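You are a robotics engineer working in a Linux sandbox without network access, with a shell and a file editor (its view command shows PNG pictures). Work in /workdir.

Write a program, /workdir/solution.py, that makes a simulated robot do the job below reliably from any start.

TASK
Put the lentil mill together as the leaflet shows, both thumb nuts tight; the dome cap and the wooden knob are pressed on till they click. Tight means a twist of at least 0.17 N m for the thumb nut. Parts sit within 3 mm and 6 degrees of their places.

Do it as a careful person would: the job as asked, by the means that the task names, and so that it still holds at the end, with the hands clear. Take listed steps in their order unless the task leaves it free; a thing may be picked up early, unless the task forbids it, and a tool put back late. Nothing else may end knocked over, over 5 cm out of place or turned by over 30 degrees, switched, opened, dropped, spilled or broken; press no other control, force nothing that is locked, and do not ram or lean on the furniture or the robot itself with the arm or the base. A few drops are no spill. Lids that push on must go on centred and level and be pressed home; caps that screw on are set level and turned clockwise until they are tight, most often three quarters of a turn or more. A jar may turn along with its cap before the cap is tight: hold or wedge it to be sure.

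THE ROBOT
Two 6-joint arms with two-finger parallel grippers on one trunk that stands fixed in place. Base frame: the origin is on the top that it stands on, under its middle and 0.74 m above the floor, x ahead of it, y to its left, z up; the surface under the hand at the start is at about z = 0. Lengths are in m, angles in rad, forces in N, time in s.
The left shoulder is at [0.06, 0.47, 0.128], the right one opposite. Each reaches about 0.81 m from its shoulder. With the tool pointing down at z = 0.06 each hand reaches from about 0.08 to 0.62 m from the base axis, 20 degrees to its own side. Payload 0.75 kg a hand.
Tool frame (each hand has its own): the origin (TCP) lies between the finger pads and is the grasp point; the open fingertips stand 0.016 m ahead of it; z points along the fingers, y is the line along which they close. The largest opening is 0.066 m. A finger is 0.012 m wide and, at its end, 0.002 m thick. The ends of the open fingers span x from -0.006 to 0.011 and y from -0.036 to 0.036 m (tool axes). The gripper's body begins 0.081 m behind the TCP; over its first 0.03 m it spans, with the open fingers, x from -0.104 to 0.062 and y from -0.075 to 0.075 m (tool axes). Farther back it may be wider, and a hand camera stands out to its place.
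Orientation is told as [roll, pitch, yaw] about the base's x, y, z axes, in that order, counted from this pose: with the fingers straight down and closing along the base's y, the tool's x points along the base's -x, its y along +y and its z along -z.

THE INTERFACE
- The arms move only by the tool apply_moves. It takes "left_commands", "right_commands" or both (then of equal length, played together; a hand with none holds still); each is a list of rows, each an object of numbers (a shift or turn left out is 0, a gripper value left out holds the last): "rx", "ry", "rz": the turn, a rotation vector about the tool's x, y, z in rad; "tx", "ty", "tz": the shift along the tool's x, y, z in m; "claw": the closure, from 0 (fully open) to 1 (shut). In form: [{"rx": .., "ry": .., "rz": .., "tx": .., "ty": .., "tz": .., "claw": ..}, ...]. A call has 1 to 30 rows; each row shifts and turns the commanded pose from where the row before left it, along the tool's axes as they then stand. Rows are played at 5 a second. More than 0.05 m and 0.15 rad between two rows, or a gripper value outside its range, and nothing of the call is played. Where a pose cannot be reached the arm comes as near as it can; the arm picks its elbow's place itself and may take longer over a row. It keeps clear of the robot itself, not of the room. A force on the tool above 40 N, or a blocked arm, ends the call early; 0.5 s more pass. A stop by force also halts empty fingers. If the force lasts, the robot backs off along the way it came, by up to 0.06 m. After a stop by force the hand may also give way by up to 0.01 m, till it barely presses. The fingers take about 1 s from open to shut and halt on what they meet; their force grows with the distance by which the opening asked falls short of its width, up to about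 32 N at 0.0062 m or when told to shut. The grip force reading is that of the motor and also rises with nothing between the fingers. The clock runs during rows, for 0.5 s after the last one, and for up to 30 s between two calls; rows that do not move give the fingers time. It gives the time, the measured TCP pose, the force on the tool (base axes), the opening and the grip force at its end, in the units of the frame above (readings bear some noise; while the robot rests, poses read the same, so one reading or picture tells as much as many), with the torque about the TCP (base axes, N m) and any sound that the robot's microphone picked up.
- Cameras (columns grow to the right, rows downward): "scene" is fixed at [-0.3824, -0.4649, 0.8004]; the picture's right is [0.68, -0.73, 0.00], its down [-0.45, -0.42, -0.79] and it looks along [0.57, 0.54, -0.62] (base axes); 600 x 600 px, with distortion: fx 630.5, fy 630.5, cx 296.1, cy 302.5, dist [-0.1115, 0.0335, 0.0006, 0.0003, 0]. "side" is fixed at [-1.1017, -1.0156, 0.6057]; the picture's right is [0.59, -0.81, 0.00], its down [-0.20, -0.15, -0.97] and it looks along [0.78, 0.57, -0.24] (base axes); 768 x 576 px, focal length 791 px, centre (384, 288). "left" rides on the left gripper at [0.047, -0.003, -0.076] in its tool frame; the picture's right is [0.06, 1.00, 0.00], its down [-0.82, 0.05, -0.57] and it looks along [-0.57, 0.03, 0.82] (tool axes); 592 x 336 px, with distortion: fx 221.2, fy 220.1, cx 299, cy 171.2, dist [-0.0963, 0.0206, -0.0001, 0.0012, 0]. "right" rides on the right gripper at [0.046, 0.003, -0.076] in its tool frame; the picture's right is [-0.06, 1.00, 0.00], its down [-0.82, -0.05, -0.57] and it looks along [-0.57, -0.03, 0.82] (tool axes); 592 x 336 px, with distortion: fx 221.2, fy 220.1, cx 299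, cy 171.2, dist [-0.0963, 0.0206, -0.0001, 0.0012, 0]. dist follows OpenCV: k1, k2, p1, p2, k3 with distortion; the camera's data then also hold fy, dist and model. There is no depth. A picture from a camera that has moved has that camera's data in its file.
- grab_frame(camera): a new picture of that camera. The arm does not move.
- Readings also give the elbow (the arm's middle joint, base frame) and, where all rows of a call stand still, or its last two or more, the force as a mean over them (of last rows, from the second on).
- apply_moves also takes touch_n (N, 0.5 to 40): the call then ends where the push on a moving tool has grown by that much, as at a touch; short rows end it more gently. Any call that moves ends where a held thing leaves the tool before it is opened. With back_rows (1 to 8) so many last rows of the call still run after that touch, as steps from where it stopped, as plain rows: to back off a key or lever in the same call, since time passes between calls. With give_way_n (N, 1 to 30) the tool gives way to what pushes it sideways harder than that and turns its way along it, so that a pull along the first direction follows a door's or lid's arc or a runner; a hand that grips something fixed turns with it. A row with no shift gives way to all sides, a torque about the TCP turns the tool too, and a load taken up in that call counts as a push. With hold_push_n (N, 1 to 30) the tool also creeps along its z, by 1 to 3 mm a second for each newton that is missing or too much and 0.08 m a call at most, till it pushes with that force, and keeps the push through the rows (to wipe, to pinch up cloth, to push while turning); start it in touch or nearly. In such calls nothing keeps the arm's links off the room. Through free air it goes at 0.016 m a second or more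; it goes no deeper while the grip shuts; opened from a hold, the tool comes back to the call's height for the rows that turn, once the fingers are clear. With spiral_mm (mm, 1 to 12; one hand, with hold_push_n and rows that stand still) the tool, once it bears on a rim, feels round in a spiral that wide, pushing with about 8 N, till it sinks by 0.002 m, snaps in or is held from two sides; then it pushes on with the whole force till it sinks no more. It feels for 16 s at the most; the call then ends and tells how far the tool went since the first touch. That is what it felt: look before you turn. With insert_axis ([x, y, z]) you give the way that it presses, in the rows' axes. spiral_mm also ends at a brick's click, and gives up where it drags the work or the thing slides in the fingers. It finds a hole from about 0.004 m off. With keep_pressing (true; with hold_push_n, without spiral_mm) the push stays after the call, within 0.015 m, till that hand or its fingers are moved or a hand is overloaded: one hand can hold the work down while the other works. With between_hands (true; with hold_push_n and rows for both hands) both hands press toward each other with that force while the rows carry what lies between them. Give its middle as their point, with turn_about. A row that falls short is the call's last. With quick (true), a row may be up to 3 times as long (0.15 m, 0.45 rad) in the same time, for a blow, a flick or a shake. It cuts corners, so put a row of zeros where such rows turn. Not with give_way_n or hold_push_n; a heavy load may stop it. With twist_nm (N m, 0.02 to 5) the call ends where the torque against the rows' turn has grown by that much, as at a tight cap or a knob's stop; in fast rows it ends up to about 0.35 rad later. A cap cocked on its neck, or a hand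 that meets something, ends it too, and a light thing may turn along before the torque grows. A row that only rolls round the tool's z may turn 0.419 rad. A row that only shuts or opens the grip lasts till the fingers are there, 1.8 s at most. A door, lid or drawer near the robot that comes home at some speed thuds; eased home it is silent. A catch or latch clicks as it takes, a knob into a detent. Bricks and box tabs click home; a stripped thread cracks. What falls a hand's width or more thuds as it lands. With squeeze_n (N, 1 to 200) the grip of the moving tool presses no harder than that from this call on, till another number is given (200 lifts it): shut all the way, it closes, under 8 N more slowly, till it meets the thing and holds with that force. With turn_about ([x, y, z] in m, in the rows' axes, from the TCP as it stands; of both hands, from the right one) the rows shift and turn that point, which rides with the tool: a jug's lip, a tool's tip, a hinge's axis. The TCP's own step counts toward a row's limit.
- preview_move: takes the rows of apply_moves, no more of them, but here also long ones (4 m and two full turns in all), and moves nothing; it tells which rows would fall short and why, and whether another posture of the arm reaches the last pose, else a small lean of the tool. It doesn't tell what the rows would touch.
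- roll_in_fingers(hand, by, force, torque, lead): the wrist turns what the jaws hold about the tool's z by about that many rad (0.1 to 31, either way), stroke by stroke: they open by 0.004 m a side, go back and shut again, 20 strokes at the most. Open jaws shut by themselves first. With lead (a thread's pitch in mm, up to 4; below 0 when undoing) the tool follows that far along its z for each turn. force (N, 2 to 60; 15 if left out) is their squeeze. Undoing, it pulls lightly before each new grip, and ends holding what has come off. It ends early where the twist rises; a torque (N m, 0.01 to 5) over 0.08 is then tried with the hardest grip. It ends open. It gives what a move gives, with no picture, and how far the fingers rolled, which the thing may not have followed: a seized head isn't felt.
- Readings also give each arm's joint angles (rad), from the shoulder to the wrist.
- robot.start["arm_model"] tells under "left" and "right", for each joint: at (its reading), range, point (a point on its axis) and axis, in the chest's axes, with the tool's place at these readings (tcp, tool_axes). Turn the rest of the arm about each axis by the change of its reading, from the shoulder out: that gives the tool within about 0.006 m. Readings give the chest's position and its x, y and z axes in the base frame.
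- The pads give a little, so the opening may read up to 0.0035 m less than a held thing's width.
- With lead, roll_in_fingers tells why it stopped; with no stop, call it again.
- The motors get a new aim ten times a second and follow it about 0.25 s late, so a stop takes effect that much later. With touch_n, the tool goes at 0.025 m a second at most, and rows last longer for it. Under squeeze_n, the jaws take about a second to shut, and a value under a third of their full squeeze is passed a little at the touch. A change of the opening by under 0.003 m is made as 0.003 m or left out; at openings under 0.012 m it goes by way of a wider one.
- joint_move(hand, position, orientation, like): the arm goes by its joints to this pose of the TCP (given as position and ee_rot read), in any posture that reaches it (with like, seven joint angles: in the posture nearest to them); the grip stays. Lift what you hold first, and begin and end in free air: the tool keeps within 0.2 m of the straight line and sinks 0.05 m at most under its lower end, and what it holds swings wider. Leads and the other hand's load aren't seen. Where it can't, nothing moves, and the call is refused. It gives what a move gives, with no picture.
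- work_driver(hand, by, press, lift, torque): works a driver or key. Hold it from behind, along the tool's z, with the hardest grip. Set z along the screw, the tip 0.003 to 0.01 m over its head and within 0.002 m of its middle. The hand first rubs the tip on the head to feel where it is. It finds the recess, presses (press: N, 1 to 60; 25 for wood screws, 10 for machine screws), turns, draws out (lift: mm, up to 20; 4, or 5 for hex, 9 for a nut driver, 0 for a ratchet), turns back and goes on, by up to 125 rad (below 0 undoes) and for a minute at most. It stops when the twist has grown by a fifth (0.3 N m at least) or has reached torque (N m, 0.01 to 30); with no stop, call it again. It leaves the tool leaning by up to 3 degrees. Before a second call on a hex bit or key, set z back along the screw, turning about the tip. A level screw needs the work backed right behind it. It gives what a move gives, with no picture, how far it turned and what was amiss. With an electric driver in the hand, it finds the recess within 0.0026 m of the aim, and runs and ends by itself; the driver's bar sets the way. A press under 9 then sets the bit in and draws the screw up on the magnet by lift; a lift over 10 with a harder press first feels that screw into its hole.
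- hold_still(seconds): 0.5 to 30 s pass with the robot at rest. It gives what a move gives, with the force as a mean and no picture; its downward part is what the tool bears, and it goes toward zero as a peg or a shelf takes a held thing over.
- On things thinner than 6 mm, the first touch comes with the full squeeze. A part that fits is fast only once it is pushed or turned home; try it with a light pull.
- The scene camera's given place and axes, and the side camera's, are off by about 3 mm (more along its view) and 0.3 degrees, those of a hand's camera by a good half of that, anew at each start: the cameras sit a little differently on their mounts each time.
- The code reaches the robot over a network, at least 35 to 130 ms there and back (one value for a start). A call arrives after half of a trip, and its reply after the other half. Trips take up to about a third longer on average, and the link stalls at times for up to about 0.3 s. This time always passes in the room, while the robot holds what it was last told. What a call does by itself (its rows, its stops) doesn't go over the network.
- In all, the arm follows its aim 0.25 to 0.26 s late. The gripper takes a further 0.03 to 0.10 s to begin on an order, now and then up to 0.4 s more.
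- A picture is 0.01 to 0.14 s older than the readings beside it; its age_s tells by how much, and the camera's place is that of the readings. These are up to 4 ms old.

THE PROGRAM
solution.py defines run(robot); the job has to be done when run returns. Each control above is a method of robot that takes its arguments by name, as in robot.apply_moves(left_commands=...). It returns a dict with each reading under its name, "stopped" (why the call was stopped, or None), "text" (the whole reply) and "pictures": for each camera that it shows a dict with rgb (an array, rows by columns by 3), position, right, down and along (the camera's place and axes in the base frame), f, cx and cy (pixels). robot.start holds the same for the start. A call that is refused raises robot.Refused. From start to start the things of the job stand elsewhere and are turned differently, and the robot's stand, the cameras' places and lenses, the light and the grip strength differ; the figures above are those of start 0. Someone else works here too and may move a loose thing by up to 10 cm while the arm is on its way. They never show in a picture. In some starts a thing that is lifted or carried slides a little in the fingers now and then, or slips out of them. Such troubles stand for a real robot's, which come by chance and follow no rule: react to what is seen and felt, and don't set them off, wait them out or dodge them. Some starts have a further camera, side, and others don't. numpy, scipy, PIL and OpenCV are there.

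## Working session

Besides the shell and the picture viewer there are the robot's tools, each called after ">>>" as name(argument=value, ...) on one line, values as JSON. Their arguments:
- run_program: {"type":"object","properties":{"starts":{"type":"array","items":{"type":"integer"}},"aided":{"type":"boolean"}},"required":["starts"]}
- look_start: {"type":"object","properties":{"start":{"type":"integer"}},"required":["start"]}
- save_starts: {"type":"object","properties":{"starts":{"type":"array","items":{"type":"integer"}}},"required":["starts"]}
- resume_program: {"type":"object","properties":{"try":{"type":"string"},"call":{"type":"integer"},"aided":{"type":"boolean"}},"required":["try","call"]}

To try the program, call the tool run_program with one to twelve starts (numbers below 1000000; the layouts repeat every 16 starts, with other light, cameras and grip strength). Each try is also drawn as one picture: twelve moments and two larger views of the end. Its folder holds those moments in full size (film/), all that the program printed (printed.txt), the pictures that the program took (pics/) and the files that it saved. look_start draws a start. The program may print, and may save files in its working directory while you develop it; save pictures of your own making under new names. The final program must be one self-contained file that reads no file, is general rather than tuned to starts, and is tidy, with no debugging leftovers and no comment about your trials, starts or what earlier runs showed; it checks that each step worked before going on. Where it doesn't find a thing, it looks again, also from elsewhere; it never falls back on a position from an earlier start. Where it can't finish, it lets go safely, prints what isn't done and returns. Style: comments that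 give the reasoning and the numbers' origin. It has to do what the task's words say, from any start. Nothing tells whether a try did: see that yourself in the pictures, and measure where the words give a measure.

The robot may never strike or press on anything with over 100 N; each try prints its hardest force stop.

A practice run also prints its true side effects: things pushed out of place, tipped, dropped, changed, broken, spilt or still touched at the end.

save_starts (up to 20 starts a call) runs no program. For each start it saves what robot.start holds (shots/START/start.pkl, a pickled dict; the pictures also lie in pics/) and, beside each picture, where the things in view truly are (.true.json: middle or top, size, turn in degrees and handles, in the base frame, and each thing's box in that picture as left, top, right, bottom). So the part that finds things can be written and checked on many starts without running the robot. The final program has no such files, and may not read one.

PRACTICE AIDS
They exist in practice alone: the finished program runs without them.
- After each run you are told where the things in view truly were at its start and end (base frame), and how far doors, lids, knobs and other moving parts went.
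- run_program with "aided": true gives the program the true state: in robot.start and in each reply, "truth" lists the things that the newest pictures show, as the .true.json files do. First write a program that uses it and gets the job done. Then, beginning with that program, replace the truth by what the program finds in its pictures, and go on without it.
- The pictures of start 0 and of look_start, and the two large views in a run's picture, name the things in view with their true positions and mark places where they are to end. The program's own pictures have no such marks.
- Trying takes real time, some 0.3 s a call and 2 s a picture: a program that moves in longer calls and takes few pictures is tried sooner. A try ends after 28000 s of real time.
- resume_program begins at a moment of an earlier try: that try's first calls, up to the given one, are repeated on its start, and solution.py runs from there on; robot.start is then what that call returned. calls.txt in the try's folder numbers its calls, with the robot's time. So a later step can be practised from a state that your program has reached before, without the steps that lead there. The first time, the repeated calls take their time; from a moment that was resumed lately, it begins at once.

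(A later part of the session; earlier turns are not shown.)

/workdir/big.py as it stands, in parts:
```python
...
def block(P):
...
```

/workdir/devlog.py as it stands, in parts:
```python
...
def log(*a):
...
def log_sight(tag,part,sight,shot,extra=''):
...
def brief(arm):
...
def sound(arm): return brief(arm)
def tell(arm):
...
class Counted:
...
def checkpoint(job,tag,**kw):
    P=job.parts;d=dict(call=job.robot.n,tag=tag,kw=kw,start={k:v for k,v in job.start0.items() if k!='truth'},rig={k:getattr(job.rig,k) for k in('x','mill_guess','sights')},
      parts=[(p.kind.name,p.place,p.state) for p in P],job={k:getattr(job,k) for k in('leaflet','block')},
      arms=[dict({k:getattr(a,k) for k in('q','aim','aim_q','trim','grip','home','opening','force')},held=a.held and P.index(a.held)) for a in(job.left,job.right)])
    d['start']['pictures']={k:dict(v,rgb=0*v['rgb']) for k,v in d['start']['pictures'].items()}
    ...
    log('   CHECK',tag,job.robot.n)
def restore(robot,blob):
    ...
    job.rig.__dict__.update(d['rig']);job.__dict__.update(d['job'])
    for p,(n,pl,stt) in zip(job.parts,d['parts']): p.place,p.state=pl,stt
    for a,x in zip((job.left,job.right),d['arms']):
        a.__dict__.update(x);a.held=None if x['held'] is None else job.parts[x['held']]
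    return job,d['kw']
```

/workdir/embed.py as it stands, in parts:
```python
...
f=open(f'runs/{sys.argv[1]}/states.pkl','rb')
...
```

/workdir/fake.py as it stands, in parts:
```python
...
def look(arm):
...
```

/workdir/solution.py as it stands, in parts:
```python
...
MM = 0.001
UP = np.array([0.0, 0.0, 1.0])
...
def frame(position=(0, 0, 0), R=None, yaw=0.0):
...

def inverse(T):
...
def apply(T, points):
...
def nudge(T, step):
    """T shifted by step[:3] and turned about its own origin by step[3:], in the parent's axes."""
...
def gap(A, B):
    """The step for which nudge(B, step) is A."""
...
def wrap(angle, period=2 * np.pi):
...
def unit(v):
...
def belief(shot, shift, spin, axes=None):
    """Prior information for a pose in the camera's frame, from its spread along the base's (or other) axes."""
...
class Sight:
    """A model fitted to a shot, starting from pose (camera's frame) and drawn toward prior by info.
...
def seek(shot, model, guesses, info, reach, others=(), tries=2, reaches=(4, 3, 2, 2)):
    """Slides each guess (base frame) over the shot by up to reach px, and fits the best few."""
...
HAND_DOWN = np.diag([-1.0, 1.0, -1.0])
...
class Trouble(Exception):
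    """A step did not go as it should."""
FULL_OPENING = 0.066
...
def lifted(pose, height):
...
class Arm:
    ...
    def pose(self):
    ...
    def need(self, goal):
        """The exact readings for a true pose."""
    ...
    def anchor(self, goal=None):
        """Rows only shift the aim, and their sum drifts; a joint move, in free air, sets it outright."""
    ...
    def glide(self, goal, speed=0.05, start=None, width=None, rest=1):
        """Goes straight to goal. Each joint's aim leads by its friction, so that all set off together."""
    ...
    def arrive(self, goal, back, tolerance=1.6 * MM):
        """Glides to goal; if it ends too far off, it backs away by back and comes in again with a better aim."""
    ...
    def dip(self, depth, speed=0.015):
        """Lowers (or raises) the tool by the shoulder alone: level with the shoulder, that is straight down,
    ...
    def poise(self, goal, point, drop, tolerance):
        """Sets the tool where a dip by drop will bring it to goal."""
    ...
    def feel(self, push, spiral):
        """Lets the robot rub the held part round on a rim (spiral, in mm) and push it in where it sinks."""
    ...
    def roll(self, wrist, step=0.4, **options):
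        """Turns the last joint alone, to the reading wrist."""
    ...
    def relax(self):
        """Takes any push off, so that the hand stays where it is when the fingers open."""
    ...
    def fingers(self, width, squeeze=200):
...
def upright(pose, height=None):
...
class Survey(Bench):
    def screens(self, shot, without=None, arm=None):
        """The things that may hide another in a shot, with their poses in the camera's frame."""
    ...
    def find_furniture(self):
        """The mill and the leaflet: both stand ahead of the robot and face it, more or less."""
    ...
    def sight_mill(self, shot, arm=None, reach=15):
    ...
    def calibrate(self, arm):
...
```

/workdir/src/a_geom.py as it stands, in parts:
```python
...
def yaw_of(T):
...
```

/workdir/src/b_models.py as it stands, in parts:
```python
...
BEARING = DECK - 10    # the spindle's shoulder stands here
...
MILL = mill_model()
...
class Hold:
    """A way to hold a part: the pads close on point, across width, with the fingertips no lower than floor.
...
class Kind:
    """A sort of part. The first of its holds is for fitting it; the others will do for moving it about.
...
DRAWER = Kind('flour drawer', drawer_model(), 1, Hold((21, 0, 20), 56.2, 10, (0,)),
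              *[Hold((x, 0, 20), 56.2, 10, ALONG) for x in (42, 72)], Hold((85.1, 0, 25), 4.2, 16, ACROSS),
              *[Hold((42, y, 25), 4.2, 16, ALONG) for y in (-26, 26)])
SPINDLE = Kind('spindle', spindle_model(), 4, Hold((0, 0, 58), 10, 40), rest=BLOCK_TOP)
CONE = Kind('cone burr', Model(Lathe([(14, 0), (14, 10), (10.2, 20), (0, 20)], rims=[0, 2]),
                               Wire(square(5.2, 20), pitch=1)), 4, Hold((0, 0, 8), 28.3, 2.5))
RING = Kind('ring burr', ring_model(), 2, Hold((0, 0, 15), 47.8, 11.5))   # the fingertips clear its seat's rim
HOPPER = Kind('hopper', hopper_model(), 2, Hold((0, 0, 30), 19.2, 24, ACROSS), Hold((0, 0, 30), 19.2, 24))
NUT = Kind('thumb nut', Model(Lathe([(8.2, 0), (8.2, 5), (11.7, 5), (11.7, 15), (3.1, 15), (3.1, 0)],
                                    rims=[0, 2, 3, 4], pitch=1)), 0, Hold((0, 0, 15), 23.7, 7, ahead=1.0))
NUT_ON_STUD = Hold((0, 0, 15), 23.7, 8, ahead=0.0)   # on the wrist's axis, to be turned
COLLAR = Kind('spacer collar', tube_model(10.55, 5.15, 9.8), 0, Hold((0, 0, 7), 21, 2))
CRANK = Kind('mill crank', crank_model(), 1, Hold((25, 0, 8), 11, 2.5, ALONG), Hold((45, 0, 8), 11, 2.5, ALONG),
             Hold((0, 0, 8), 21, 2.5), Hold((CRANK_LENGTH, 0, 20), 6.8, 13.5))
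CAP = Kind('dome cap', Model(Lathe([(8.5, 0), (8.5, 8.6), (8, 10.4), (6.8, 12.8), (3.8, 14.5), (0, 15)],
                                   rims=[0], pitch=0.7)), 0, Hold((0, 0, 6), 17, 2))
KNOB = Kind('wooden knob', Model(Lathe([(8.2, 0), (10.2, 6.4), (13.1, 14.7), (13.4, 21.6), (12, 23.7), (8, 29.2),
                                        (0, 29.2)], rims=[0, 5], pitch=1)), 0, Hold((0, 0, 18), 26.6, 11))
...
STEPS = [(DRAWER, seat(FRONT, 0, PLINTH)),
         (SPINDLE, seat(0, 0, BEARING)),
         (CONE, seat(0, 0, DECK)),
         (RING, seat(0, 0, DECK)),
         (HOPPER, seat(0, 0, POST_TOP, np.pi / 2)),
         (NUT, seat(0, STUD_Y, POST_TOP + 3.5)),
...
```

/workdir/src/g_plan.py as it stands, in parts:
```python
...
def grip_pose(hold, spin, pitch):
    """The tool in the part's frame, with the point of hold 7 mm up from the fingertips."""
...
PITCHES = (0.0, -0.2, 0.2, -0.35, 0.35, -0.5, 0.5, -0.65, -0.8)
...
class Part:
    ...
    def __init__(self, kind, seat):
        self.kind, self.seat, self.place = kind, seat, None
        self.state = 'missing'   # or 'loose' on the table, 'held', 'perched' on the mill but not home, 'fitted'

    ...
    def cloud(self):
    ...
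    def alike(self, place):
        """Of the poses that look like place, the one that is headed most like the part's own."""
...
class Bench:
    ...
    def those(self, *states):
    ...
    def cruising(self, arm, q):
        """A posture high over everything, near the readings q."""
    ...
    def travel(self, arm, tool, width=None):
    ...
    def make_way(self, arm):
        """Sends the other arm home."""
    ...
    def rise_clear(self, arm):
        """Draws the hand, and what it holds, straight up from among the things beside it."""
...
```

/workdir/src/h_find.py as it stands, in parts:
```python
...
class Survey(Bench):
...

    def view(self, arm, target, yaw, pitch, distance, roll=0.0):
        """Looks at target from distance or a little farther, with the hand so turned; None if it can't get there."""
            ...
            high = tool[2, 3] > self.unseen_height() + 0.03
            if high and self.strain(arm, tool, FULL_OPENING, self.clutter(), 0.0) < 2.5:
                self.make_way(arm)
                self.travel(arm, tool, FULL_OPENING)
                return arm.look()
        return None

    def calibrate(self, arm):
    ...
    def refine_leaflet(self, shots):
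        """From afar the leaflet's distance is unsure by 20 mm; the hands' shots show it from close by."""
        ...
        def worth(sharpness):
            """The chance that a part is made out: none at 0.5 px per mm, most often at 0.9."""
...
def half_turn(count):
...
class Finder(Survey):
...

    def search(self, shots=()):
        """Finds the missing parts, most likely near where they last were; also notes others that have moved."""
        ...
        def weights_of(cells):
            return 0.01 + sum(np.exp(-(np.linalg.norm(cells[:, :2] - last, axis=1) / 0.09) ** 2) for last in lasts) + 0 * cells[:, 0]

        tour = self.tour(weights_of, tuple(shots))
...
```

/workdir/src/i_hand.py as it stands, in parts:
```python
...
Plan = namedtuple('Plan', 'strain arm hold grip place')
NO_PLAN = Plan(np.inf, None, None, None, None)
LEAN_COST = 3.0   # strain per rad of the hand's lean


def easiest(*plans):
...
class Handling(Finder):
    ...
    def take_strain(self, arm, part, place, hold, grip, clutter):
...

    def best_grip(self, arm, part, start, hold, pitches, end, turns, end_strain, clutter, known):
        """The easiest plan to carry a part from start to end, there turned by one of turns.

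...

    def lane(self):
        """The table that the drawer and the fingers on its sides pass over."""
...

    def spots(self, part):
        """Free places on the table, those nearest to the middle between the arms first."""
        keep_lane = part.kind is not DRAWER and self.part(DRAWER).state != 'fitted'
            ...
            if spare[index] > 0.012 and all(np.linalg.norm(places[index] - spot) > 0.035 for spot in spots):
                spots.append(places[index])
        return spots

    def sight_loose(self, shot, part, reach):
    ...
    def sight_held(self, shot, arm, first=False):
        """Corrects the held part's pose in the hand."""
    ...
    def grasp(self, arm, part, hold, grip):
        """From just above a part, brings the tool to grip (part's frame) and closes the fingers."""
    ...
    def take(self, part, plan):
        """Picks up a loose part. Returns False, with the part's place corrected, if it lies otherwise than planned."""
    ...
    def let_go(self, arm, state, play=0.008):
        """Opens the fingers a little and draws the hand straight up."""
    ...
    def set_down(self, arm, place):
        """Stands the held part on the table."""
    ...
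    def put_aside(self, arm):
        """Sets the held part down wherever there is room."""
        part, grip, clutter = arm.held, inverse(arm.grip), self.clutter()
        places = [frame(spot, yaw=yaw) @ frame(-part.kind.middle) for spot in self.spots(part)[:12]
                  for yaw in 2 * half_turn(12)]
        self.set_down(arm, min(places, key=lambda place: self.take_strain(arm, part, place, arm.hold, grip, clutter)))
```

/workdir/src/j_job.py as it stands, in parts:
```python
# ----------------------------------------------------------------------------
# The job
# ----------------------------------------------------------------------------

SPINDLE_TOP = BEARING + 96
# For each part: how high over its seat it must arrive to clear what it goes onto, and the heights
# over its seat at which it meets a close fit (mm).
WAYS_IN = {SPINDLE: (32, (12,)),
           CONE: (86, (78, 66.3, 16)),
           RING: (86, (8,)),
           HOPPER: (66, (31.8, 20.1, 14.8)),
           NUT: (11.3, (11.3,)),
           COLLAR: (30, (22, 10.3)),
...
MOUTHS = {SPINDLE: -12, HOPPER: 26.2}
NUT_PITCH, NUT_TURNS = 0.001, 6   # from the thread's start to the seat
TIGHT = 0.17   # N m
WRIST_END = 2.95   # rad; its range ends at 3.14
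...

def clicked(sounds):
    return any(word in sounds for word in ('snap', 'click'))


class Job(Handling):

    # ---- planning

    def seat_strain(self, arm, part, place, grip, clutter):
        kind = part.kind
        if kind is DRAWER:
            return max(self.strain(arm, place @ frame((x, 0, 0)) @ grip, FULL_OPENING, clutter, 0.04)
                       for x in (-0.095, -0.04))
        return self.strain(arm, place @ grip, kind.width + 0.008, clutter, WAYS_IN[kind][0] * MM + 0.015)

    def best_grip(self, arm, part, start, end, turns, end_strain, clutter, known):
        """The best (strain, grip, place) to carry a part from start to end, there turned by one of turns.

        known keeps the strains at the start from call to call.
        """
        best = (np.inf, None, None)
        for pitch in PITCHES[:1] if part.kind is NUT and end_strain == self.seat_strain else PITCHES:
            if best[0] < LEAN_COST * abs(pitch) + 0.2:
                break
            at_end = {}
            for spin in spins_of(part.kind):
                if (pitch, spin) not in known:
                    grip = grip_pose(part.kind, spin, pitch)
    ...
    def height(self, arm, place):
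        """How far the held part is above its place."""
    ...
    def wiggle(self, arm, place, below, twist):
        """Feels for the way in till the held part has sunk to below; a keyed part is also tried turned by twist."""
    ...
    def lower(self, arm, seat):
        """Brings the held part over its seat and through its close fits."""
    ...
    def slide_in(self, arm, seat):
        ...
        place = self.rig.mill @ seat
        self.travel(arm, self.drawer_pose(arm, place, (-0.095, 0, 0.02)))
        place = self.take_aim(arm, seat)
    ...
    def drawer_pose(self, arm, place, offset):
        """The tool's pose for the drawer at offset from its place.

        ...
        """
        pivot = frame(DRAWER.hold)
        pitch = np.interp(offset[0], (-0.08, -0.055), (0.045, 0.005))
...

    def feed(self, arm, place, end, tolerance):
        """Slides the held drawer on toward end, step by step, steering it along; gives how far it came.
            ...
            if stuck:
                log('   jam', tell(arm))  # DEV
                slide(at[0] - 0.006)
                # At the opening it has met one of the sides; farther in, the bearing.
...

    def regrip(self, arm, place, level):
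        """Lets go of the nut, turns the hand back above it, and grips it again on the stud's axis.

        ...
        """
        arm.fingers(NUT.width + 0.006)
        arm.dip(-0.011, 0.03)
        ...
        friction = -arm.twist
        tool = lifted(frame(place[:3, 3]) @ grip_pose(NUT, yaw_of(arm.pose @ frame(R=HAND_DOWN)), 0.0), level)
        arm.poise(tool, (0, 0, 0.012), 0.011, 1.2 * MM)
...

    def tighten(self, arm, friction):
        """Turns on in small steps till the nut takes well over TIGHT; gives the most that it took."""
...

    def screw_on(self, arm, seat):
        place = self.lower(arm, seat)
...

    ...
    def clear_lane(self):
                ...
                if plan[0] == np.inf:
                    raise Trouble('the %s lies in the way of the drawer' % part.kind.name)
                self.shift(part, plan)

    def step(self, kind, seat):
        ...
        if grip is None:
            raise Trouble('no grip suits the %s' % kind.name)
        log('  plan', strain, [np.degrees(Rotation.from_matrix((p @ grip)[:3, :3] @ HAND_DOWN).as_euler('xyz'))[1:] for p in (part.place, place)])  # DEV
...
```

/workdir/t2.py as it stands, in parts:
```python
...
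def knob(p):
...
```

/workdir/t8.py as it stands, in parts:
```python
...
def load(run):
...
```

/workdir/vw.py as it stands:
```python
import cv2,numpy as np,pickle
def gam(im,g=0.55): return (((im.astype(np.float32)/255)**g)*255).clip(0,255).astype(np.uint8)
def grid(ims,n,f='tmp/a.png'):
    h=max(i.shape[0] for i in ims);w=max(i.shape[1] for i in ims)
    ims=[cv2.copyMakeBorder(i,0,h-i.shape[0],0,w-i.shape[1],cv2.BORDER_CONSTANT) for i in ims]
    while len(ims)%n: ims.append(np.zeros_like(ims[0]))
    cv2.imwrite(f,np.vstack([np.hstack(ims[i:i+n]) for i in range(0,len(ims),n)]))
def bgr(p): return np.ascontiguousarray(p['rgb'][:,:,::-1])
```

```bash
cd /workdir && python3 - <<'E'
s=open('src/i_hand.py').read()
a=s.index('    def best_grip');b=s.index('    def lane')
s=s[:a]+'''    def best_grip(self, arm, part, start, hold, pitches, ends, end_strain, clutter, known):
        """The easiest plan to carry a part from start to one of ends; known keeps the strains at the start."""
        best = NO_PLAN
        for pitch in pitches:
            if best.strain < LEAN_COST * abs(pitch) + 0.2:
                break
            at_end = {}
            for spin in hold.spins:
                key = arm, hold, pitch, spin
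                if key not in known:
                    grip = grip_pose(hold, spin, pitch)
                    known[key] = LEAN_COST * abs(pitch) + self.take_strain(arm, part, start, hold, grip, clutter), grip
                strain, grip = known[key]
                for place in ends if strain < best.strain else ():
                    tool = tuple(np.round(place @ grip, 4).flat)
                    if tool not in at_end:
                        at_end[tool] = end_strain(arm, part, place, hold, grip, clutter)
                    best = easiest(best, Plan(strain + at_end[tool], arm, hold, grip, place))
        return best

'''+s[b:]
s=s.replace('''        """Free places on the table, those nearest to the middle between the arms first."""''','''        """Free places on the table, those nearest to the middle between the arms first: for each, 12 poses."""''')
s=s.replace('''                spots.append(places[index])
        return spots
''','''                spots.append(places[index])
        return [[frame(spot, yaw=yaw) @ frame(-part.kind.middle) for yaw in 2 * half_turn(12)] for spot in spots[:25]]
''')
s=s.replace('''        places = [frame(spot, yaw=yaw) @ frame(-part.kind.middle) for spot in self.spots(part)[:12]
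                  for yaw in 2 * half_turn(12)]
''','''        places = [place for spot in self.spots(part) for place in spot]
''')
open('src/i_hand.py','w').write(s)

s=open('src/j_job.py').read()
head=s[:s.index('def clicked')].replace("LEAN_COST = 3.0   # strain per rad of the hand's lean\n","").replace("SPINDLE_TOP = BEARING + 96\n","").replace("# The job\n","# Fitting a part\n")
def cut(a,b): return s[s.index('    def '+a):s.index('    def '+b)]
new=head+'''def clicked(sounds):
    return any(word in sounds for word in ('snap', 'click'))


class Fitting(Handling):
    """The left hand brings each part to its seat: the mill stands within its easy reach, but not the right one's."""

    def take_aim(self, arm):
        """Looks at the held part and the mill together; gives the part's place."""
        shot, seat = arm.look(), arm.held.seat
        self.sight_held(shot, arm)
        mill = Sight(shot, MILL, inverse(shot.pose) @ self.rig.mill, belief(shot, 0.0005, 0.002),
                     others=self.screens(shot, MILL, arm))
        log_sight('aim', arm.held, mill, shot, gap(mill.place, self.rig.mill) * 1e3)  # DEV
        base = mill.place if mill.score > 0.35 else self.rig.mill
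        if arm.held.kind is not KNOB:
            return base @ seat
        # The crank turns freely and has some play: its pin is where the picture shows it.
        crank = self.part(CRANK)
        sight = Sight(shot, CRANK.model, inverse(shot.pose) @ crank.place, belief(shot, 0.0005, (0.03, 0.005, 0.1)),
                      inverse(shot.pose) @ base @ crank.seat, self.screens(shot, crank, arm))
        log_sight('crank', crank, sight, shot, gap(sight.place, base @ crank.seat) * 1e3)  # DEV
        if sight.score > 0.35:
            crank.place = sight.place
        return frame((crank.place @ inverse(crank.seat) @ seat)[:3, 3], (base @ seat)[:3, :3])

'''+cut('height','lower')+'''    def lower(self, arm):
        """Brings the held part over its seat and into its first close fit; gives its place."""
        kind = arm.held.kind
        over, gates = WAYS_IN[kind]
        self.travel(arm, lifted(self.rig.mill @ arm.held.seat, over * MM + 0.012) @ inverse(arm.grip))
        place = self.take_aim(arm)
        # The last look and the fine setting are made in free air, just over the first thing it could touch.
        free = {CONE: 86, HOPPER: 39.8, COLLAR: 30, CRANK: 19.7}.get(kind, gates[0]) * MM + 0.003
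        arm.glide(lifted(place, free) @ inverse(arm.grip), rest=2)
        place = self.take_aim(arm)
        mouth = apply(arm.grip, (0, 0, MOUTHS.get(kind, 0) * MM))
        arm.poise(lifted(place, gates[0] * MM) @ inverse(arm.grip), mouth, free - gates[0] * MM, 0.7 * MM)
        log('   over', gap(arm.pose @ arm.grip, place) * 1e3)  # DEV
        arm.dip(self.height(arm, place) - gates[0] * MM + 0.005)
        log('   dipped', gap(arm.pose @ arm.grip, place) * 1e3, arm.force, sound(arm))  # DEV
        return place

    def release(self, arm, place, state='fitted'):
        part = arm.held
        self.let_go(arm, state)
        part.place = place
        log_after(self, arm, part)  # DEV

    def sink(self, arm, place, level):
        arm.glide(lifted(place, level) @ inverse(arm.grip), speed=0.025,
                  start=lifted(place, self.height(arm, place)) @ inverse(arm.grip))
        log('   sunk', level * 1e3, gap(arm.pose @ arm.grip, place) * 1e3, arm.force, sound(arm))  # DEV

    def slide_down(self, arm, place):
        """Takes a part that only rests on its seat through its close fits."""
        kind = arm.held.kind
        twist = {CONE: 0.08, HOPPER: 0.02, CRANK: 0.06, RING: 0.05}.get(kind, 0.0)
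        for number, gate in enumerate(np.array(WAYS_IN[kind][1]) * MM):
            if number and self.height(arm, place) > gate - 0.002:
                self.sink(arm, place, gate - 0.005)
            if not self.wiggle(arm, place, gate - 0.002, twist):
                if number:
                    # It is threaded on and can't fall off; let go, it levels itself and may slide on.
                    self.release(arm, lifted(place, gate), 'perched')
                raise Trouble('the %s does not go on' % kind.name)
        self.sink(arm, place, -0.003)
        self.sight_held(arm.look(), arm)
        level = self.height(arm, place)
        if level > HOME_GAP:
            self.release(arm, lifted(place, level), 'perched')
            raise Trouble('the %s does not go all the way down' % kind.name)
        self.release(arm, place)

    # ---- the drawer

    def slide_in(self, arm):
        """The drawer's back end is set on the plinth's ledge and slid in as far as the fingers can follow."""
        part = arm.held
        self.travel(arm, self.drawer_pose(arm, self.rig.mill @ part.seat, (-0.095, 0, 0.02)))
        place = self.take_aim(arm)
        arm.glide(self.drawer_pose(arm, place, (-0.0915, 0, 0.007)), speed=0.03, rest=2)
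        place = self.take_aim(arm)
        arm.poise(self.drawer_pose(arm, place, (-0.0915, 0, 0.001)), apply(arm.grip, (0.087, 0, 0)), 0.006, 1.0 * MM)
        arm.dip(arm.pose[2, 3] - self.drawer_pose(arm, place, (-0.0915, 0, 0.0005))[2, 3])
        log('   on ledge', gap(arm.pose @ arm.grip, place) * 1e3, arm.force)  # DEV
        reached = self.feed(arm, place, -0.041, 0.0035)
        if reached < -0.055:
            arm.glide(self.drawer_pose(arm, place, (-0.1, 0, 0.002)), speed=0.03)
            raise Trouble('the drawer does not go in')
        self.let_go(arm, 'perched', play=0.01)
        part.place = place @ frame((reached, 0, 0))

    def push_drawer(self, part):
        """Takes the half-open drawer by its knob and slides it home."""
        arm, place = self.left, self.rig.mill @ part.seat
        grip = frame((-0.021, 0, 0.028), HAND_DOWN) @ frame((-DRAWER_KNOB.ahead, 0, 0))
        self.make_way(arm)
        self.travel(arm, lifted(part.place @ grip, 0.035), DRAWER_KNOB.jaws)
        shot = arm.look()
        guesses = [part.place] + [place @ frame((x, 0, 0)) for x in np.arange(-0.08, 0.001, 0.01)]
        sight = seek(shot, DRAWER.model, guesses, belief(shot, (0.005, 0.001, 0.001), 0.01), 6, self.screens(shot, part), 3)
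        log_sight('loose', part, sight, shot)  # DEV
        if not sight or sight.score < 0.3:
            part.state = 'missing'
            raise Trouble('the drawer is not in its opening')
        part.place = place @ frame(((inverse(place) @ sight.place)[0, 3], 0, 0))
        arm.glide(lifted(part.place @ grip, 0.03), rest=0)
        self.grasp(arm, part, DRAWER_KNOB, grip)
        try:
            self.feed(arm, place, 0.0, 0.0015)
            self.sight_held(arm.look(), arm)
        finally:
            out = (inverse(place) @ arm.pose @ arm.grip)[0, 3]
            arm.relax()
            arm.fingers(0.027)
            arm.held, part.state, part.place = None, 'perched', place @ frame((out, 0, 0))
            arm.glide(nudge(arm.pose, np.r_[-0.008 * place[:3, 0] + 0.07 * UP, 0, 0, 0]))
        log('   home', out * 1e3)  # DEV
        if out < -0.0022:
            raise Trouble('the drawer does not go home')
        part.state, part.place = 'fitted', place

'''+cut('drawer_pose','regrip').replace('DRAWER.hold','DRAWER.hold.point').replace("                log('   jam', tell(arm))  # DEV\n","")+'''    # ---- the thumb nuts

'''+cut('regrip','screw_on').replace('NUT.width','NUT_ON_STUD.width').replace('grip_pose(NUT,','grip_pose(NUT_ON_STUD,')+'''    def screw_on(self, arm, place):
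        """Turns the nut down in strokes of the wrist, and tightens it."""
        if not self.wiggle(arm, place, 0.009, 0.0):
            raise Trouble('the nut does not go onto its stud')
        part, clockwise, frictions = arm.held, arm.chain.senses[5], []
        turns = NUT_TURNS - np.clip(part.place[2, 3] - place[2, 3] - 0.0015, 0, None) / NUT_PITCH if part.on_stud else 0.0
        part.on_stud = True
        try:
            if abs(arm.grip[0, 3]) > 0.002 or turns > 0:
                frictions.append(self.regrip(arm, place, (NUT_TURNS - max(0.0, turns)) * NUT_PITCH))
            for _ in range(14):
                # Quick as far as the thread is sure to run free, then slowly, so that the stop comes gently.
                start, free = arm.q[5] * clockwise, (NUT_TURNS - 0.3 - turns) * 2 * np.pi
                for end, step in ((min(WRIST_END, start + free), 0.4), (WRIST_END, 0.12)):
                    if end > arm.q[5] * clockwise + 0.05 and not arm.reply['stopped']:
                        arm.roll(end * clockwise, step, twist_nm=0.08)
                turns += (arm.q[5] * clockwise - start) / (2 * np.pi)
                stopped = arm.reply['stopped']
                log('   rolled', turns, arm.twist, arm.force, arm.opening * 1e3, brief(arm))  # DEV
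                frictions.append(self.regrip(arm, place, max(0.0, NUT_TURNS - turns) * NUT_PITCH))
                if stopped and self.tighten(arm, np.median(frictions)) > TIGHT + 0.06:
                    break
            else:
                raise Trouble('the nut does not get tight')
        finally:
            self.release(arm, place, 'perched')
        part.state = 'fitted'

    # ---- the cap and the knob

    def press_on(self, arm, place):
        """The cap slides on freely, and clicks under a push of some 10 N."""
        for push in (8, 14, 20, 26):
            arm.feel(push, 4)
            log('   pressed', push, gap(arm.pose @ arm.grip, place) * 1e3, arm.force, arm.heard)  # DEV
            if clicked(arm.heard):
                return self.release(arm, place)
        raise Trouble('the cap does not click')

    def set_knob(self, arm, place):
        """Only slides the knob onto its pin: pushed from above, the crank would prise the cap off."""
        arm.glide(lifted(place, 0.003) @ inverse(arm.grip), speed=0.02)
        log('   knob on', gap(arm.pose @ arm.grip, place) * 1e3, arm.force, arm.heard)  # DEV
        if self.height(arm, place) > 0.008:
            raise Trouble('the knob does not go onto its pin')
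        self.release(arm, place, 'perched')

    def pinch_knob(self, knob):
        """The right hand, held level, presses the knob home: one finger on it, one under the crank."""
        arm = self.right
        self.make_way(arm)
        stack = KNOB.height + 0.0115   # from the crank's underside to the knob's top
        middle = (KNOB.height - stack / 2) * UP
        ahead = unit((knob.place[:3, 3] - arm.chain.shoulder) * (1, 1, 0))
        R = np.array([np.cross(UP, ahead), UP, ahead]).T

        def tool(back, up=0.0):
            return frame(knob.place[:3, 3] + middle - R @ (0.002, -up, 0.007 + back), R)

        def aim_from(back):
            """Sights the knob, and gives the shift that would turn the crank to its place."""
            arm.glide(tool(back), speed=0.08, rest=2)
            shot = arm.look()
            self.sight_mill(shot, arm)
            sight = seek(shot, KNOB.model, [knob.place], belief(shot, (0.004, 0.001, 0.003), 0.02), 10,
                         self.screens(shot, knob))
            log_sight('loose', knob, sight, shot, sight and gap(sight.place, knob.place) * 1e3)  # DEV
            if not sight or sight.score < 0.33:
                knob.state = 'missing'
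                raise Trouble('the knob is not on the crank')
            knob.place = upright(sight.place)
            return self.rig.mill[:3, 0] * (knob.seat - inverse(self.rig.mill) @ knob.place)[0, 3]

        high = arm.need(tool(0.06, 0.11))
        ready, home = self.cruising(arm, high), False
        self.travel(arm, ready, 0.056)
        arm.anchor(high)
        try:
            aim_from(0.055)
            for _ in range(4):
                swing = aim_from(0.025)
                if home and np.linalg.norm(swing) < 0.003:
                    knob.state = 'fitted'
                    return
                arm.arrive(tool(0.0), -0.006 * ahead)
                arm.fingers(0.0)
                log('   pinched', arm.opening * 1e3, swing * 1e3, arm.heard)  # DEV
                # Short of its click the knob stands 1.5 mm higher; the pads give by 1 mm.
                home = clicked(self.left.heard + arm.heard) and abs(arm.opening - stack + 0.001) < 0.002
                if np.linalg.norm(swing) > 0.002:
                    arm.glide(nudge(arm.pose, np.r_[swing, 0, 0, 0]), speed=0.01)
                    knob.place = nudge(knob.place, np.r_[swing, 0, 0, 0])
                arm.relax()
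                arm.fingers(0.056)
            raise Trouble('the knob does not click')
        finally:
            arm.glide(tool(0.055), width=0.056)
            arm.glide(tool(0.06, 0.11), speed=0.08)
            arm.anchor(ready)
'''
new=new.replace("TIGHT = 0.17","HOME_GAP = 0.0025   # a part that has come as near as this to its seat drops onto it when let go\nTIGHT = 0.17")
open('src/j_job.py','w').write(new)

s=open('src/b_models.py').read()
s=s.replace("SPINDLE = Kind(","DRAWER_KNOB = Hold((-19, 0, 19), 16.8, 0)\nSPINDLE = Kind(")
open('src/b_models.py','w').write(s)
s=open('src/g_plan.py').read()
s=s.replace("""        self.state = 'missing'   # or""","""        self.on_stud = False   # a nut's thread has been started
        self.state = 'missing'   # or""")
open('src/g_plan.py','w').write(s)
E
cat > src/k_steps.py <<'E'


# ----------------------------------------------------------------------------
# The job, step by step, and what to do after a mishap
# ----------------------------------------------------------------------------

ROUNDS = 16   # moves and mishaps allowed for one step


class Job(Fitting):

    def seat_strain(self, arm, part, place, hold, grip, clutter):
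        if part.kind is DRAWER:
            return max(self.strain(arm, place @ frame((x, 0, 0)) @ grip, FULL_OPENING, clutter, 0.04)
                       for x in (-0.095, -0.04))
        return self.strain(arm, place @ grip, hold.width + 0.008, clutter, WAYS_IN[part.kind][0] * MM + 0.015)

    def plan(self, part, start, turns=None):
        """The easiest plan for the left hand to bring a part from start to its seat."""
        kind = part.kind
        ends = [self.rig.mill @ part.seat @ frame(yaw=t) for t in (kind.turns() if turns is None else turns)]
        pitches = PITCHES[:1] if kind is NUT else PITCHES   # a nut is turned about the wrist's axis
        return self.best_grip(self.left, part, start, kind.hold, pitches, ends, self.seat_strain, self.clutter(part), {})

    def plan_shift(self, part):
        """The easiest plan to carry a part to where the left hand can take it on from; its strain counts both."""
        clutter, known, best, spots = self.clutter(part), {}, NO_PLAN, self.spots(part)
        for hold in part.kind.holds:
            extra = 0.0 if hold is part.kind.hold else 1.5
            for number, ends in enumerate(spots):
                for arm in self.arms if best.strain > extra + 1 + 0.3 * number else ():
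                    plan = self.best_grip(arm, part, part.place, hold, PITCHES, ends, self.take_strain, clutter, known)
                    if plan.strain + extra < best.strain:
                        onward = self.plan(part, plan.place).strain
                        best = easiest(best, plan._replace(strain=plan.strain + extra + onward))
        return best

    def shift(self, part, plan):
        log('  shift', part.kind.name, plan.arm.side, part.kind.holds.index(plan.hold), plan.strain, plan.place[:2, 3] * 1e3)  # DEV
        if self.take(part, plan):
            self.set_down(plan.arm, plan.place)

    def in_lane(self, part):
        if part.kind in (DRAWER, SPINDLE) or self.part(DRAWER).state == 'fitted':
            return False
        return cKDTree(self.lane()[:, :2]).query(part.cloud[:, :2])[0].min() < 0.006

    def hemmed_in(self, part):
        """Whether the parts still to be fitted before it would leave no good way to take a loose part."""
        coming = [apply(self.rig.mill @ other.seat, other.kind.cloud) for other in self.parts[:self.parts.index(part)]]
        hold = part.kind.hold

        def within_reach(clutter):
            return any(self.take_strain(arm, part, part.place, hold, grip_pose(hold, spin, pitch), clutter) < 1.5
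                       for pitch in PITCHES[:5] for arm in self.arms for spin in hold.spins)

        return part.kind is not SPINDLE and not within_reach(self.clutter(part, coming)) and within_reach(self.clutter(part))

    def fetch(self, part):
        """One move toward having a loose part in the left hand: it may first be shifted, and so may others."""
        for other in self.those('loose'):
            if other is not part and (self.in_lane(other) or self.hemmed_in(other)):
                plan = self.plan_shift(other)
                if plan is not NO_PLAN:
                    return self.shift(other, plan)
                if self.in_lane(other):
                    raise Trouble('the %s lies in the way of the drawer' % other.kind.name)
        plan = self.plan(part, part.place)
        if part.kind is not SPINDLE and plan.strain > 1.2:
            detour = self.plan_shift(part)
            if detour.strain + 0.5 < plan.strain:
                return self.shift(part, detour)
        if plan is NO_PLAN:
            raise Trouble('no grip suits the %s' % part.kind.name)
        log('  plan', part.kind.name, plan.strain, [np.degrees(Rotation.from_matrix((p @ plan.grip)[:3, :3] @ HAND_DOWN).as_euler('xyz'))[1:] for p in (part.place, plan.place)])  # DEV
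        if self.take(part, plan):
            part.seat, part.on_stud = inverse(self.rig.mill) @ plan.place, False
            self.left.heard = self.right.heard = ''

    def seat_part(self, place):
        """Takes the held part from its first close fit to its place."""
        way = {NUT: self.screw_on, CAP: self.press_on, KNOB: self.set_knob}.get(self.left.held.kind, self.slide_down)
        way(self.left, place)

    def sight_perched(self, shot, part):
        """Fits a part that is on its spindle or stud, at whatever height and heading it rests there."""
        kind, place = part.kind, self.rig.mill @ part.seat
        levels = np.array((0, 3, 6) + WAYS_IN[kind][1]) * MM
        turns = wrap(np.arange(0, 2 * np.pi / kind.fold, 0.1), 2 * np.pi / kind.fold) if kind.fold else (0,)
        guesses = [lifted(place, level) @ frame(yaw=t) for level in levels for t in turns]
        return seek(shot, kind.model, guesses, belief(shot, (0.0008, 0.0008, 0.003), (0.02, 0.02, 0.1)), 2,
                    self.screens(shot, part), 6)

    def take_up_again(self, part):
        """Looks at a part that was left on the mill, and goes on with it if it is not home."""
        arm, kind, place = self.left, part.kind, self.rig.mill @ part.seat
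        plan = self.plan(part, place, (0,))
        if plan is NO_PLAN:
            raise Trouble('no grip suits the %s where it is' % kind.name)
        self.make_way(arm)
        self.travel(arm, lifted(place @ plan.grip, WAYS_IN[kind][0] * MM + 0.015), plan.hold.jaws)
        shot = arm.look()
        sight = self.sight_perched(shot, part)
        log_sight('loose', part, sight, shot, sight and gap(sight.place, place) * 1e3)  # DEV
        if not sight or sight.score < 0.33:
            part.state = 'missing'
            raise Trouble('the %s is not on the mill' % kind.name)
        part.place = place
        part.place = part.alike(sight.place)
        off = gap(part.place, place)
        if kind not in (NUT, CAP) and off[2] < HOME_GAP and np.abs(off[3:]).max() < 0.06:
            part.state, part.place = 'fitted', place
            return
        arm.glide(lifted(upright(part.place) @ plan.grip, 0.02))
        self.grasp(arm, part, plan.hold, plan.grip)
        if not part.on_stud:
            arm.dip(0.004)
        self.seat_part(place)

    def take_stock(self):
        """After a mishap: notes what has left the fingers, and gets the hands free and into free air."""
        for arm in self.arms:
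            part = arm.held
            if part:
                arm.relax()
                arm.fingers(0.0)
                place = self.rig.mill @ part.seat
                if arm.opening > 0.001:
                    self.sight_held(arm.look(), arm)
                else:
                    arm.held, part.place, part.state = None, arm.pose @ arm.grip, 'missing'
                    log('   DROPPED', part.kind.name, part.place[:3, 3] * 1e3)  # DEV
                    if np.hypot(*gap(part.place, place)[:2]) < (0.085 if part.kind is DRAWER else 0.01):
                        part.place, part.state = place, 'perched'
            self.rise_clear(arm)
            # On the table it stands level again, and can be taken afresh. The spindle would not stand.
            if arm.held and part.kind is not SPINDLE:
                self.put_aside(arm)

    def advance(self, part):
        """Does the next thing that the step with this part calls for."""
        if part.state == 'held' and part.kind is DRAWER:
            self.slide_in(self.left)
        elif part.state == 'held':
            self.seat_part(self.lower(self.left))
        elif self.those('missing'):
            self.search()
        elif part.state == 'loose':
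            self.fetch(part)
        else:
            {DRAWER: self.push_drawer, KNOB: self.pinch_knob}.get(part.kind, self.take_up_again)(part)

    def prepare(self):
        for arm in self.arms:
            arm.anchor(arm.home)
        self.find_furniture()
        shots = self.calibrate(self.right) + self.calibrate(self.left)
        for shot in shots:
            self.rig.place(shot)
        self.refine_leaflet(shots)
        log_rig(self)  # DEV
        self.search(shots)

    def assemble(self):
        rounds, troubled = dict.fromkeys(self.parts, 0), False
        while len(self.those('fitted')) < len(self.parts):
            part = next(part for part in self.parts if part.state != 'fitted')
            rounds[part] += 1
            if rounds[part] > ROUNDS:
                raise Trouble('too many mishaps with the %s' % part.kind.name)
            log_round(self, part, rounds[part], troubled)  # DEV
            try:
                if troubled:
                    self.take_stock()
                troubled = False
                self.advance(part)
            except (Trouble, self.robot.Refused) as trouble:
                log('TROUBLE', str(trouble)[:200], [f'{f.name}:{f.lineno}' for f in traceback.extract_tb(trouble.__traceback__)][1:])  # DEV
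                print('Mishap with the %s: %s' % (part.kind.name, str(trouble).partition(';')[0]))
                troubled = True
            if 'pop' in self.left.heard + self.right.heard and self.part(CAP).state == 'fitted':
                # The cap has been prised off its catch.
                self.part(CAP).state, self.left.heard, self.right.heard = 'perched', '', ''

    def withdraw(self):
        """Leaves the hands empty and clear of everything, as far as that can be done safely."""
        for action in (self.take_stock, self.lay_down, lambda: self.make_way(self.left), lambda: self.make_way(self.right)):
            try:
                action()
            except (Trouble, self.robot.Refused) as trouble:
                print('On withdrawing: %s' % trouble)

    def lay_down(self):
        """A spindle that is still in the hand goes back into its block."""
        arm = self.left
        if arm.held:
            self.set_down(arm, upright(self.block) if arm.held.kind is SPINDLE else upright(arm.pose @ arm.grip, 0.0))


def run(robot):
    robot = Counted(robot)  # DEV
    job = Job(robot)
    try:
        job.prepare()
        job.assemble()
    except (Trouble, robot.Refused) as trouble:
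        print('Giving up: %s' % trouble)
    finally:
        job.withdraw()
    undone = [part.kind.name for part in job.parts if part.state != 'fitted']
    print('Not fitted: ' + ', '.join(undone) if undone else 'The mill is put together.')
E
cat >> devlog.py <<'E'
KINDS={k.name:k for k,_ in STEPS}
def place_of(t):
    k=KINDS[t['name']];dy,dx={DRAWER:(90,-32),RING:(90,0),CRANK:(0,-31)}.get(k,(0,0))
    return frame([*t['centre'][:2],k.rest],yaw=np.radians(t['yaw']+dy))@frame((dx*MM,0,0))
def log_rig(job):
    rig=job.rig
    pickle.dump(({k:getattr(rig,k) for k in('x','mill_guess','sights')},job.leaflet,{k:v for k,v in job.robot.start.items() if k!='truth'}),open('rig.pkl','wb'))
    log('rig',np.degrees(rig.x[:6]),np.degrees(rig.x[15:21]),rig.mill[:3,3]*1e3,job.leaflet is not None and job.leaflet[:2,3]*1e3)
def log_found(chosen,shots):
    log('found',len(shots),' '.join(f"{l.kind.name.split()[-1 if l.kind not in(CONE,RING) else 0]}({l.place[0,3]*1e3:.0f},{l.place[1,3]*1e3:.0f}){l.score:.2f}/{l.weight:.1f}" for l in chosen))
def log_after(job,arm,part):
    if part.kind is not KNOB:
        shot=arm.look();s=job.sight_perched(shot,part);log_sight('after',part,s,shot,s and gap(s.place,job.rig.mill@part.seat)*1e3)
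def log_round(job,part,n,troubled):
    if not hasattr(job,'start0'): job.start0=job.robot.start
    if not troubled: checkpoint(job,part.kind.name+' '+part.state)
    log('STEP' if n==1 else 'ROUND',part.kind.name,part.state,n,max(a.reply['time'] for a in job.arms))
E
python3 - <<'E'
s=open('/workdir/devlog.py').read()
s=s.replace("parts=[(p.kind.name,p.place,p.state) for p in P]","parts=[(p.seat,p.place,p.state,p.on_stud) for p in P]")
s=s.replace("held=a.held and P.index(a.held))","held=a.held and P.index(a.held),hold=a.held and a.held.kind.holds.index(a.hold))")
s=s.replace("for p,(n,pl,stt) in zip(job.parts,d['parts']): p.place,p.state=pl,stt","for p,x in zip(job.parts,d['parts']): p.seat,p.place,p.state,p.on_stud=x")
s=s.replace("a.held=None if x['held'] is None else job.parts[x['held']]","a.held=None if x['held'] is None else job.parts[x['held']];a.hold=a.held and a.held.kind.holds[x['hold']]")
open('/workdir/devlog.py','w').write(s)
E
echo > e0.py; ./build.sh e0.py; python3 -m pyflakes solution.py 2>/dev/null | head; cat fake.py | head -40; cat embed.py r1.py
```

```text
# kinematic fake robot: checks for plain coding errors before a real run
import os,sys,pickle,json,glob,time
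os.makedirs('/workdir/tmp/sim',exist_ok=True);os.chdir('/workdir/tmp/sim')
exec(compile(open('/workdir/solution.py').read(),'solution.py','exec'))
n=int(sys.argv[1]);st=pickle.load(open(f'/workdir/shots/{n}/start.pkl','rb'))
class Rb:
    start=st
    def grab_frame(s,camera): return st
job=Job(Rb());t0=time.time();job.find_furniture();print(time.time()-t0,job.rig.mill[:3,3],job.leaflet[:3,3])
def travel(arm,tool,width=None):
    goal=tool if tool.ndim==1 else arm.need(tool);way=job.route(arm,goal,0.066);arm.q=goal;print(' go',arm.side,(arm.pose[:3,3]*1e3).round(),round(np.degrees(yaw_of(arm.pose@frame(R=HAND_DOWN)))),len(way))
job.travel=travel
def look(arm):
    import copy;s=copy.copy(arm.blank);s.side,s.q,s.opening=arm.side,arm.q,0.066;job.rig.place(s);return s
Arm.look=look
for a in(job.left,job.right): a.q=a.home
job.sight_mill=lambda shot,arm: job.rig.sights.append((shot.side,))
shots=job.calibrate(job.right)+job.calibrate(job.left);t0=time.time()
for n,s in zip(range(14),job.tour(lambda c:np.ones(len(c)),shots)): pass
print(time.time()-t0);os.system('grep tour dev.txt')
# embed.py RUN CALL tail.py -> solution.py that resumes from that checkpoint
import sys,pickle,zlib,base64,os
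f=open(f'runs/{sys.argv[1]}/states.pkl','rb')
while 1:
    d=pickle.load(f)
    if d['call']==int(sys.argv[2]): break
os.system('./build.sh '+sys.argv[3])
open('solution.py','a').write('\nBLOB=%r\n'%base64.b64encode(zlib.compress(pickle.dumps(d))))

def run(robot):
    job,kw=restore(robot,BLOB)
    try: job.drop_knob(job.left,kw['place'],STEPS[-1][1])
    except Exception as e: log('TROUBLE',traceback.format_exc());print('trouble',repr(e))
```

```bash
cd /workdir && python3 - <<'E'
s=open('src/h_find.py').read()
s=s.replace('''            if high and self.strain(arm, tool, FULL_OPENING, self.clutter(), 0.0) < 2.5:
                self.make_way(arm)
                self.travel(arm, tool, FULL_OPENING)
                return arm.look()
        return None
''','''            if high and self.strain(arm, tool, FULL_OPENING, self.clutter(), 0.0) < 2.5:
                return self.look_from(arm, tool)
        return None
''')
s=s.replace('''    def view(self''','''    def look_from(self, arm, tool):
        """A shot with the hand at tool, or None if the way there is barred: there are other places to look from."""
        try:
            self.make_way(arm)
            self.travel(arm, tool, FULL_OPENING)
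        except (Trouble, self.robot.Refused) as trouble:
            log('   no look', str(trouble))  # DEV
            print('A view is left out: %s' % trouble)
            return None
        return arm.look()

    def view(self''')
s=s.replace('''            self.make_way(arm)
            self.travel(arm, tool, FULL_OPENING)
            weights, last = weights * (1 - worth(sharp)), arm
            log('   tour', arm.side, tool[:2, 3] * 1e3, gains[index], weights.sum())  # DEV
            yield arm.look()
''','''            shot = self.look_from(arm, tool)
            if shot is not None:
                weights, last = weights * (1 - worth(sharp)), arm
                log('   tour', arm.side, tool[:2, 3] * 1e3, gains[index], weights.sum())  # DEV
                yield shot
''')
s=s.replace('''            return 0.01 + sum(np.exp(-(np.linalg.norm(cells[:, :2] - last, axis=1) / 0.09) ** 2) for last in lasts) + 0 * cells[:, 0]
''','''            nearness = [np.exp(-(np.linalg.norm(cells[:, :2] - last, axis=1) / 0.09) ** 2) for last in lasts]
            return sum(nearness, np.full(len(cells), 0.01))
''')
s=s.replace('''    def search(self, shots=()):''','''    def search(self, shots):''')
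open('src/h_find.py','w').write(s)
s=open('src/k_steps.py').read()
s=s.replace('''            self.search()
''','''            shots, self.first_shots = self.first_shots, []
            self.search(shots)
''')
s=s.replace('''        shots = self.calibrate(self.right) + self.calibrate(self.left)
        for shot in shots:
            self.rig.place(shot)
        self.refine_leaflet(shots)
        log_rig(self)  # DEV
        self.search(shots)
''','''        self.first_shots = self.calibrate(self.right) + self.calibrate(self.left)
        for shot in self.first_shots:
            self.rig.place(shot)
        self.refine_leaflet(self.first_shots)
        log_rig(self)  # DEV
''')
s=s.replace('''class Job(Fitting):

''','''class Job(Fitting):

    first_shots = ()   # those of the calibration, which also serve the first search

''').replace("self.first_shots, []","self.first_shots, ()").replace("ROUNDS = 16","ROUNDS = 20")
open('src/k_steps.py','w').write(s)
E
cat > t12.py <<'E'
from t8 import *
import lib2
def log(*a): pass
lib2.keep=lambda *a,**k:None
def nm(k): return k.name.split()[-1 if k not in(CONE,RING) else 0][:4]
for run in sys.argv[1:]:
    job,T,truth=load(run);t0=time.time()
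    lt=[t for s in T for t in s.truth if 'leaflet' in t['name']][0];mt=[t for s in T for t in s.truth if t['name'] not in KINDS and 'mill' in t['name'] and 'leaf' not in t['name']][0]
    before=job.leaflet[0,3];job.refine_leaflet([s for s in T if s.tag=='mill'])
    off=job.rig.mill[0,3]-0.345;tx=lt['centre'][0]-0.1+off
    msg=f"leaf {(before-tx)*1e3:.0f}>{(job.leaflet[0,3]-tx)*1e3:.0f}"
    it=iter([s for s in T if s.tag=='tour']);used=[]
    def tour(w,s):
        for x in it: used.append(x);yield x
    job.tour=tour;cl=[];job.close_look=lambda t:cl.append(1)
    lib2.log_found=lambda c,s:None
    try: job.search([s for s in T if s.tag=='mill'])
    except Trouble as e: msg+=' '+str(e)
    bad=[]
    for p in job.parts:
        if p.state=='loose':
            t=min([t for t in truth if t[0] is p.kind],key=lambda t:np.linalg.norm(t[1][:2,3]-p.place[:2,3]))[1]
            d=np.linalg.norm(t[:2,3]-p.place[:2,3])*1e3;a=np.degrees(wrap(yaw_of(t)-yaw_of(p.place),2*np.pi/p.kind.fold)) if p.kind.fold else 0
            if d>8 or abs(a)>6: bad.append(f'{nm(p.kind)} {d:.0f} {a:.0f}')
    print(run[-2:],msg,'tour',len(used),'close',len(cl),bad,round(time.time()-t0),flush=True)
E
export OPENBLAS_NUM_THREADS=1; (python3 t12.py 020_start{16,18,20,22,24,26} > tmp/o1.txt 2>&1 &  python3 t12.py 020_start{17,19,21,23,25,27} > tmp/o2.txt 2>&1; wait); cat tmp/o1.txt tmp/o2.txt
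```

```text
Traceback (most recent call last):
  File "/workdir/t12.py", line 8, in <module>
    lt=[t for s in T for t in s.truth if 'leaflet' in t['name']][0];mt=[t for s in T for t in s.truth if t['name'] not in KINDS and 'mill' in t['name'] and 'leaf' not in t['name']][0]
                                                                       ~~~~~~~~~~~~~~~~~~~~~~~~~~~~~~~~~~~~~~~~~~~~~~~~~~~~~~~~~~~~~~~~~~~~~~~~~~~~~~~~~~~~~~~~~~~~~~~~~~~~~~~~~~~~~^^^
IndexError: list index out of range
Traceback (most recent call last):
  File "/workdir/t12.py", line 8, in <module>
    lt=[t for s in T for t in s.truth if 'leaflet' in t['name']][0];mt=[t for s in T for t in s.truth if t['name'] not in KINDS and 'mill' in t['name'] and 'leaf' not in t['name']][0]
                                                                       ~~~~~~~~~~~~~~~~~~~~~~~~~~~~~~~~~~~~~~~~~~~~~~~~~~~~~~~~~~~~~~~~~~~~~~~~~~~~~~~~~~~~~~~~~~~~~~~~~~~~~~~~~~~~~^^^
IndexError: list index out of range
```

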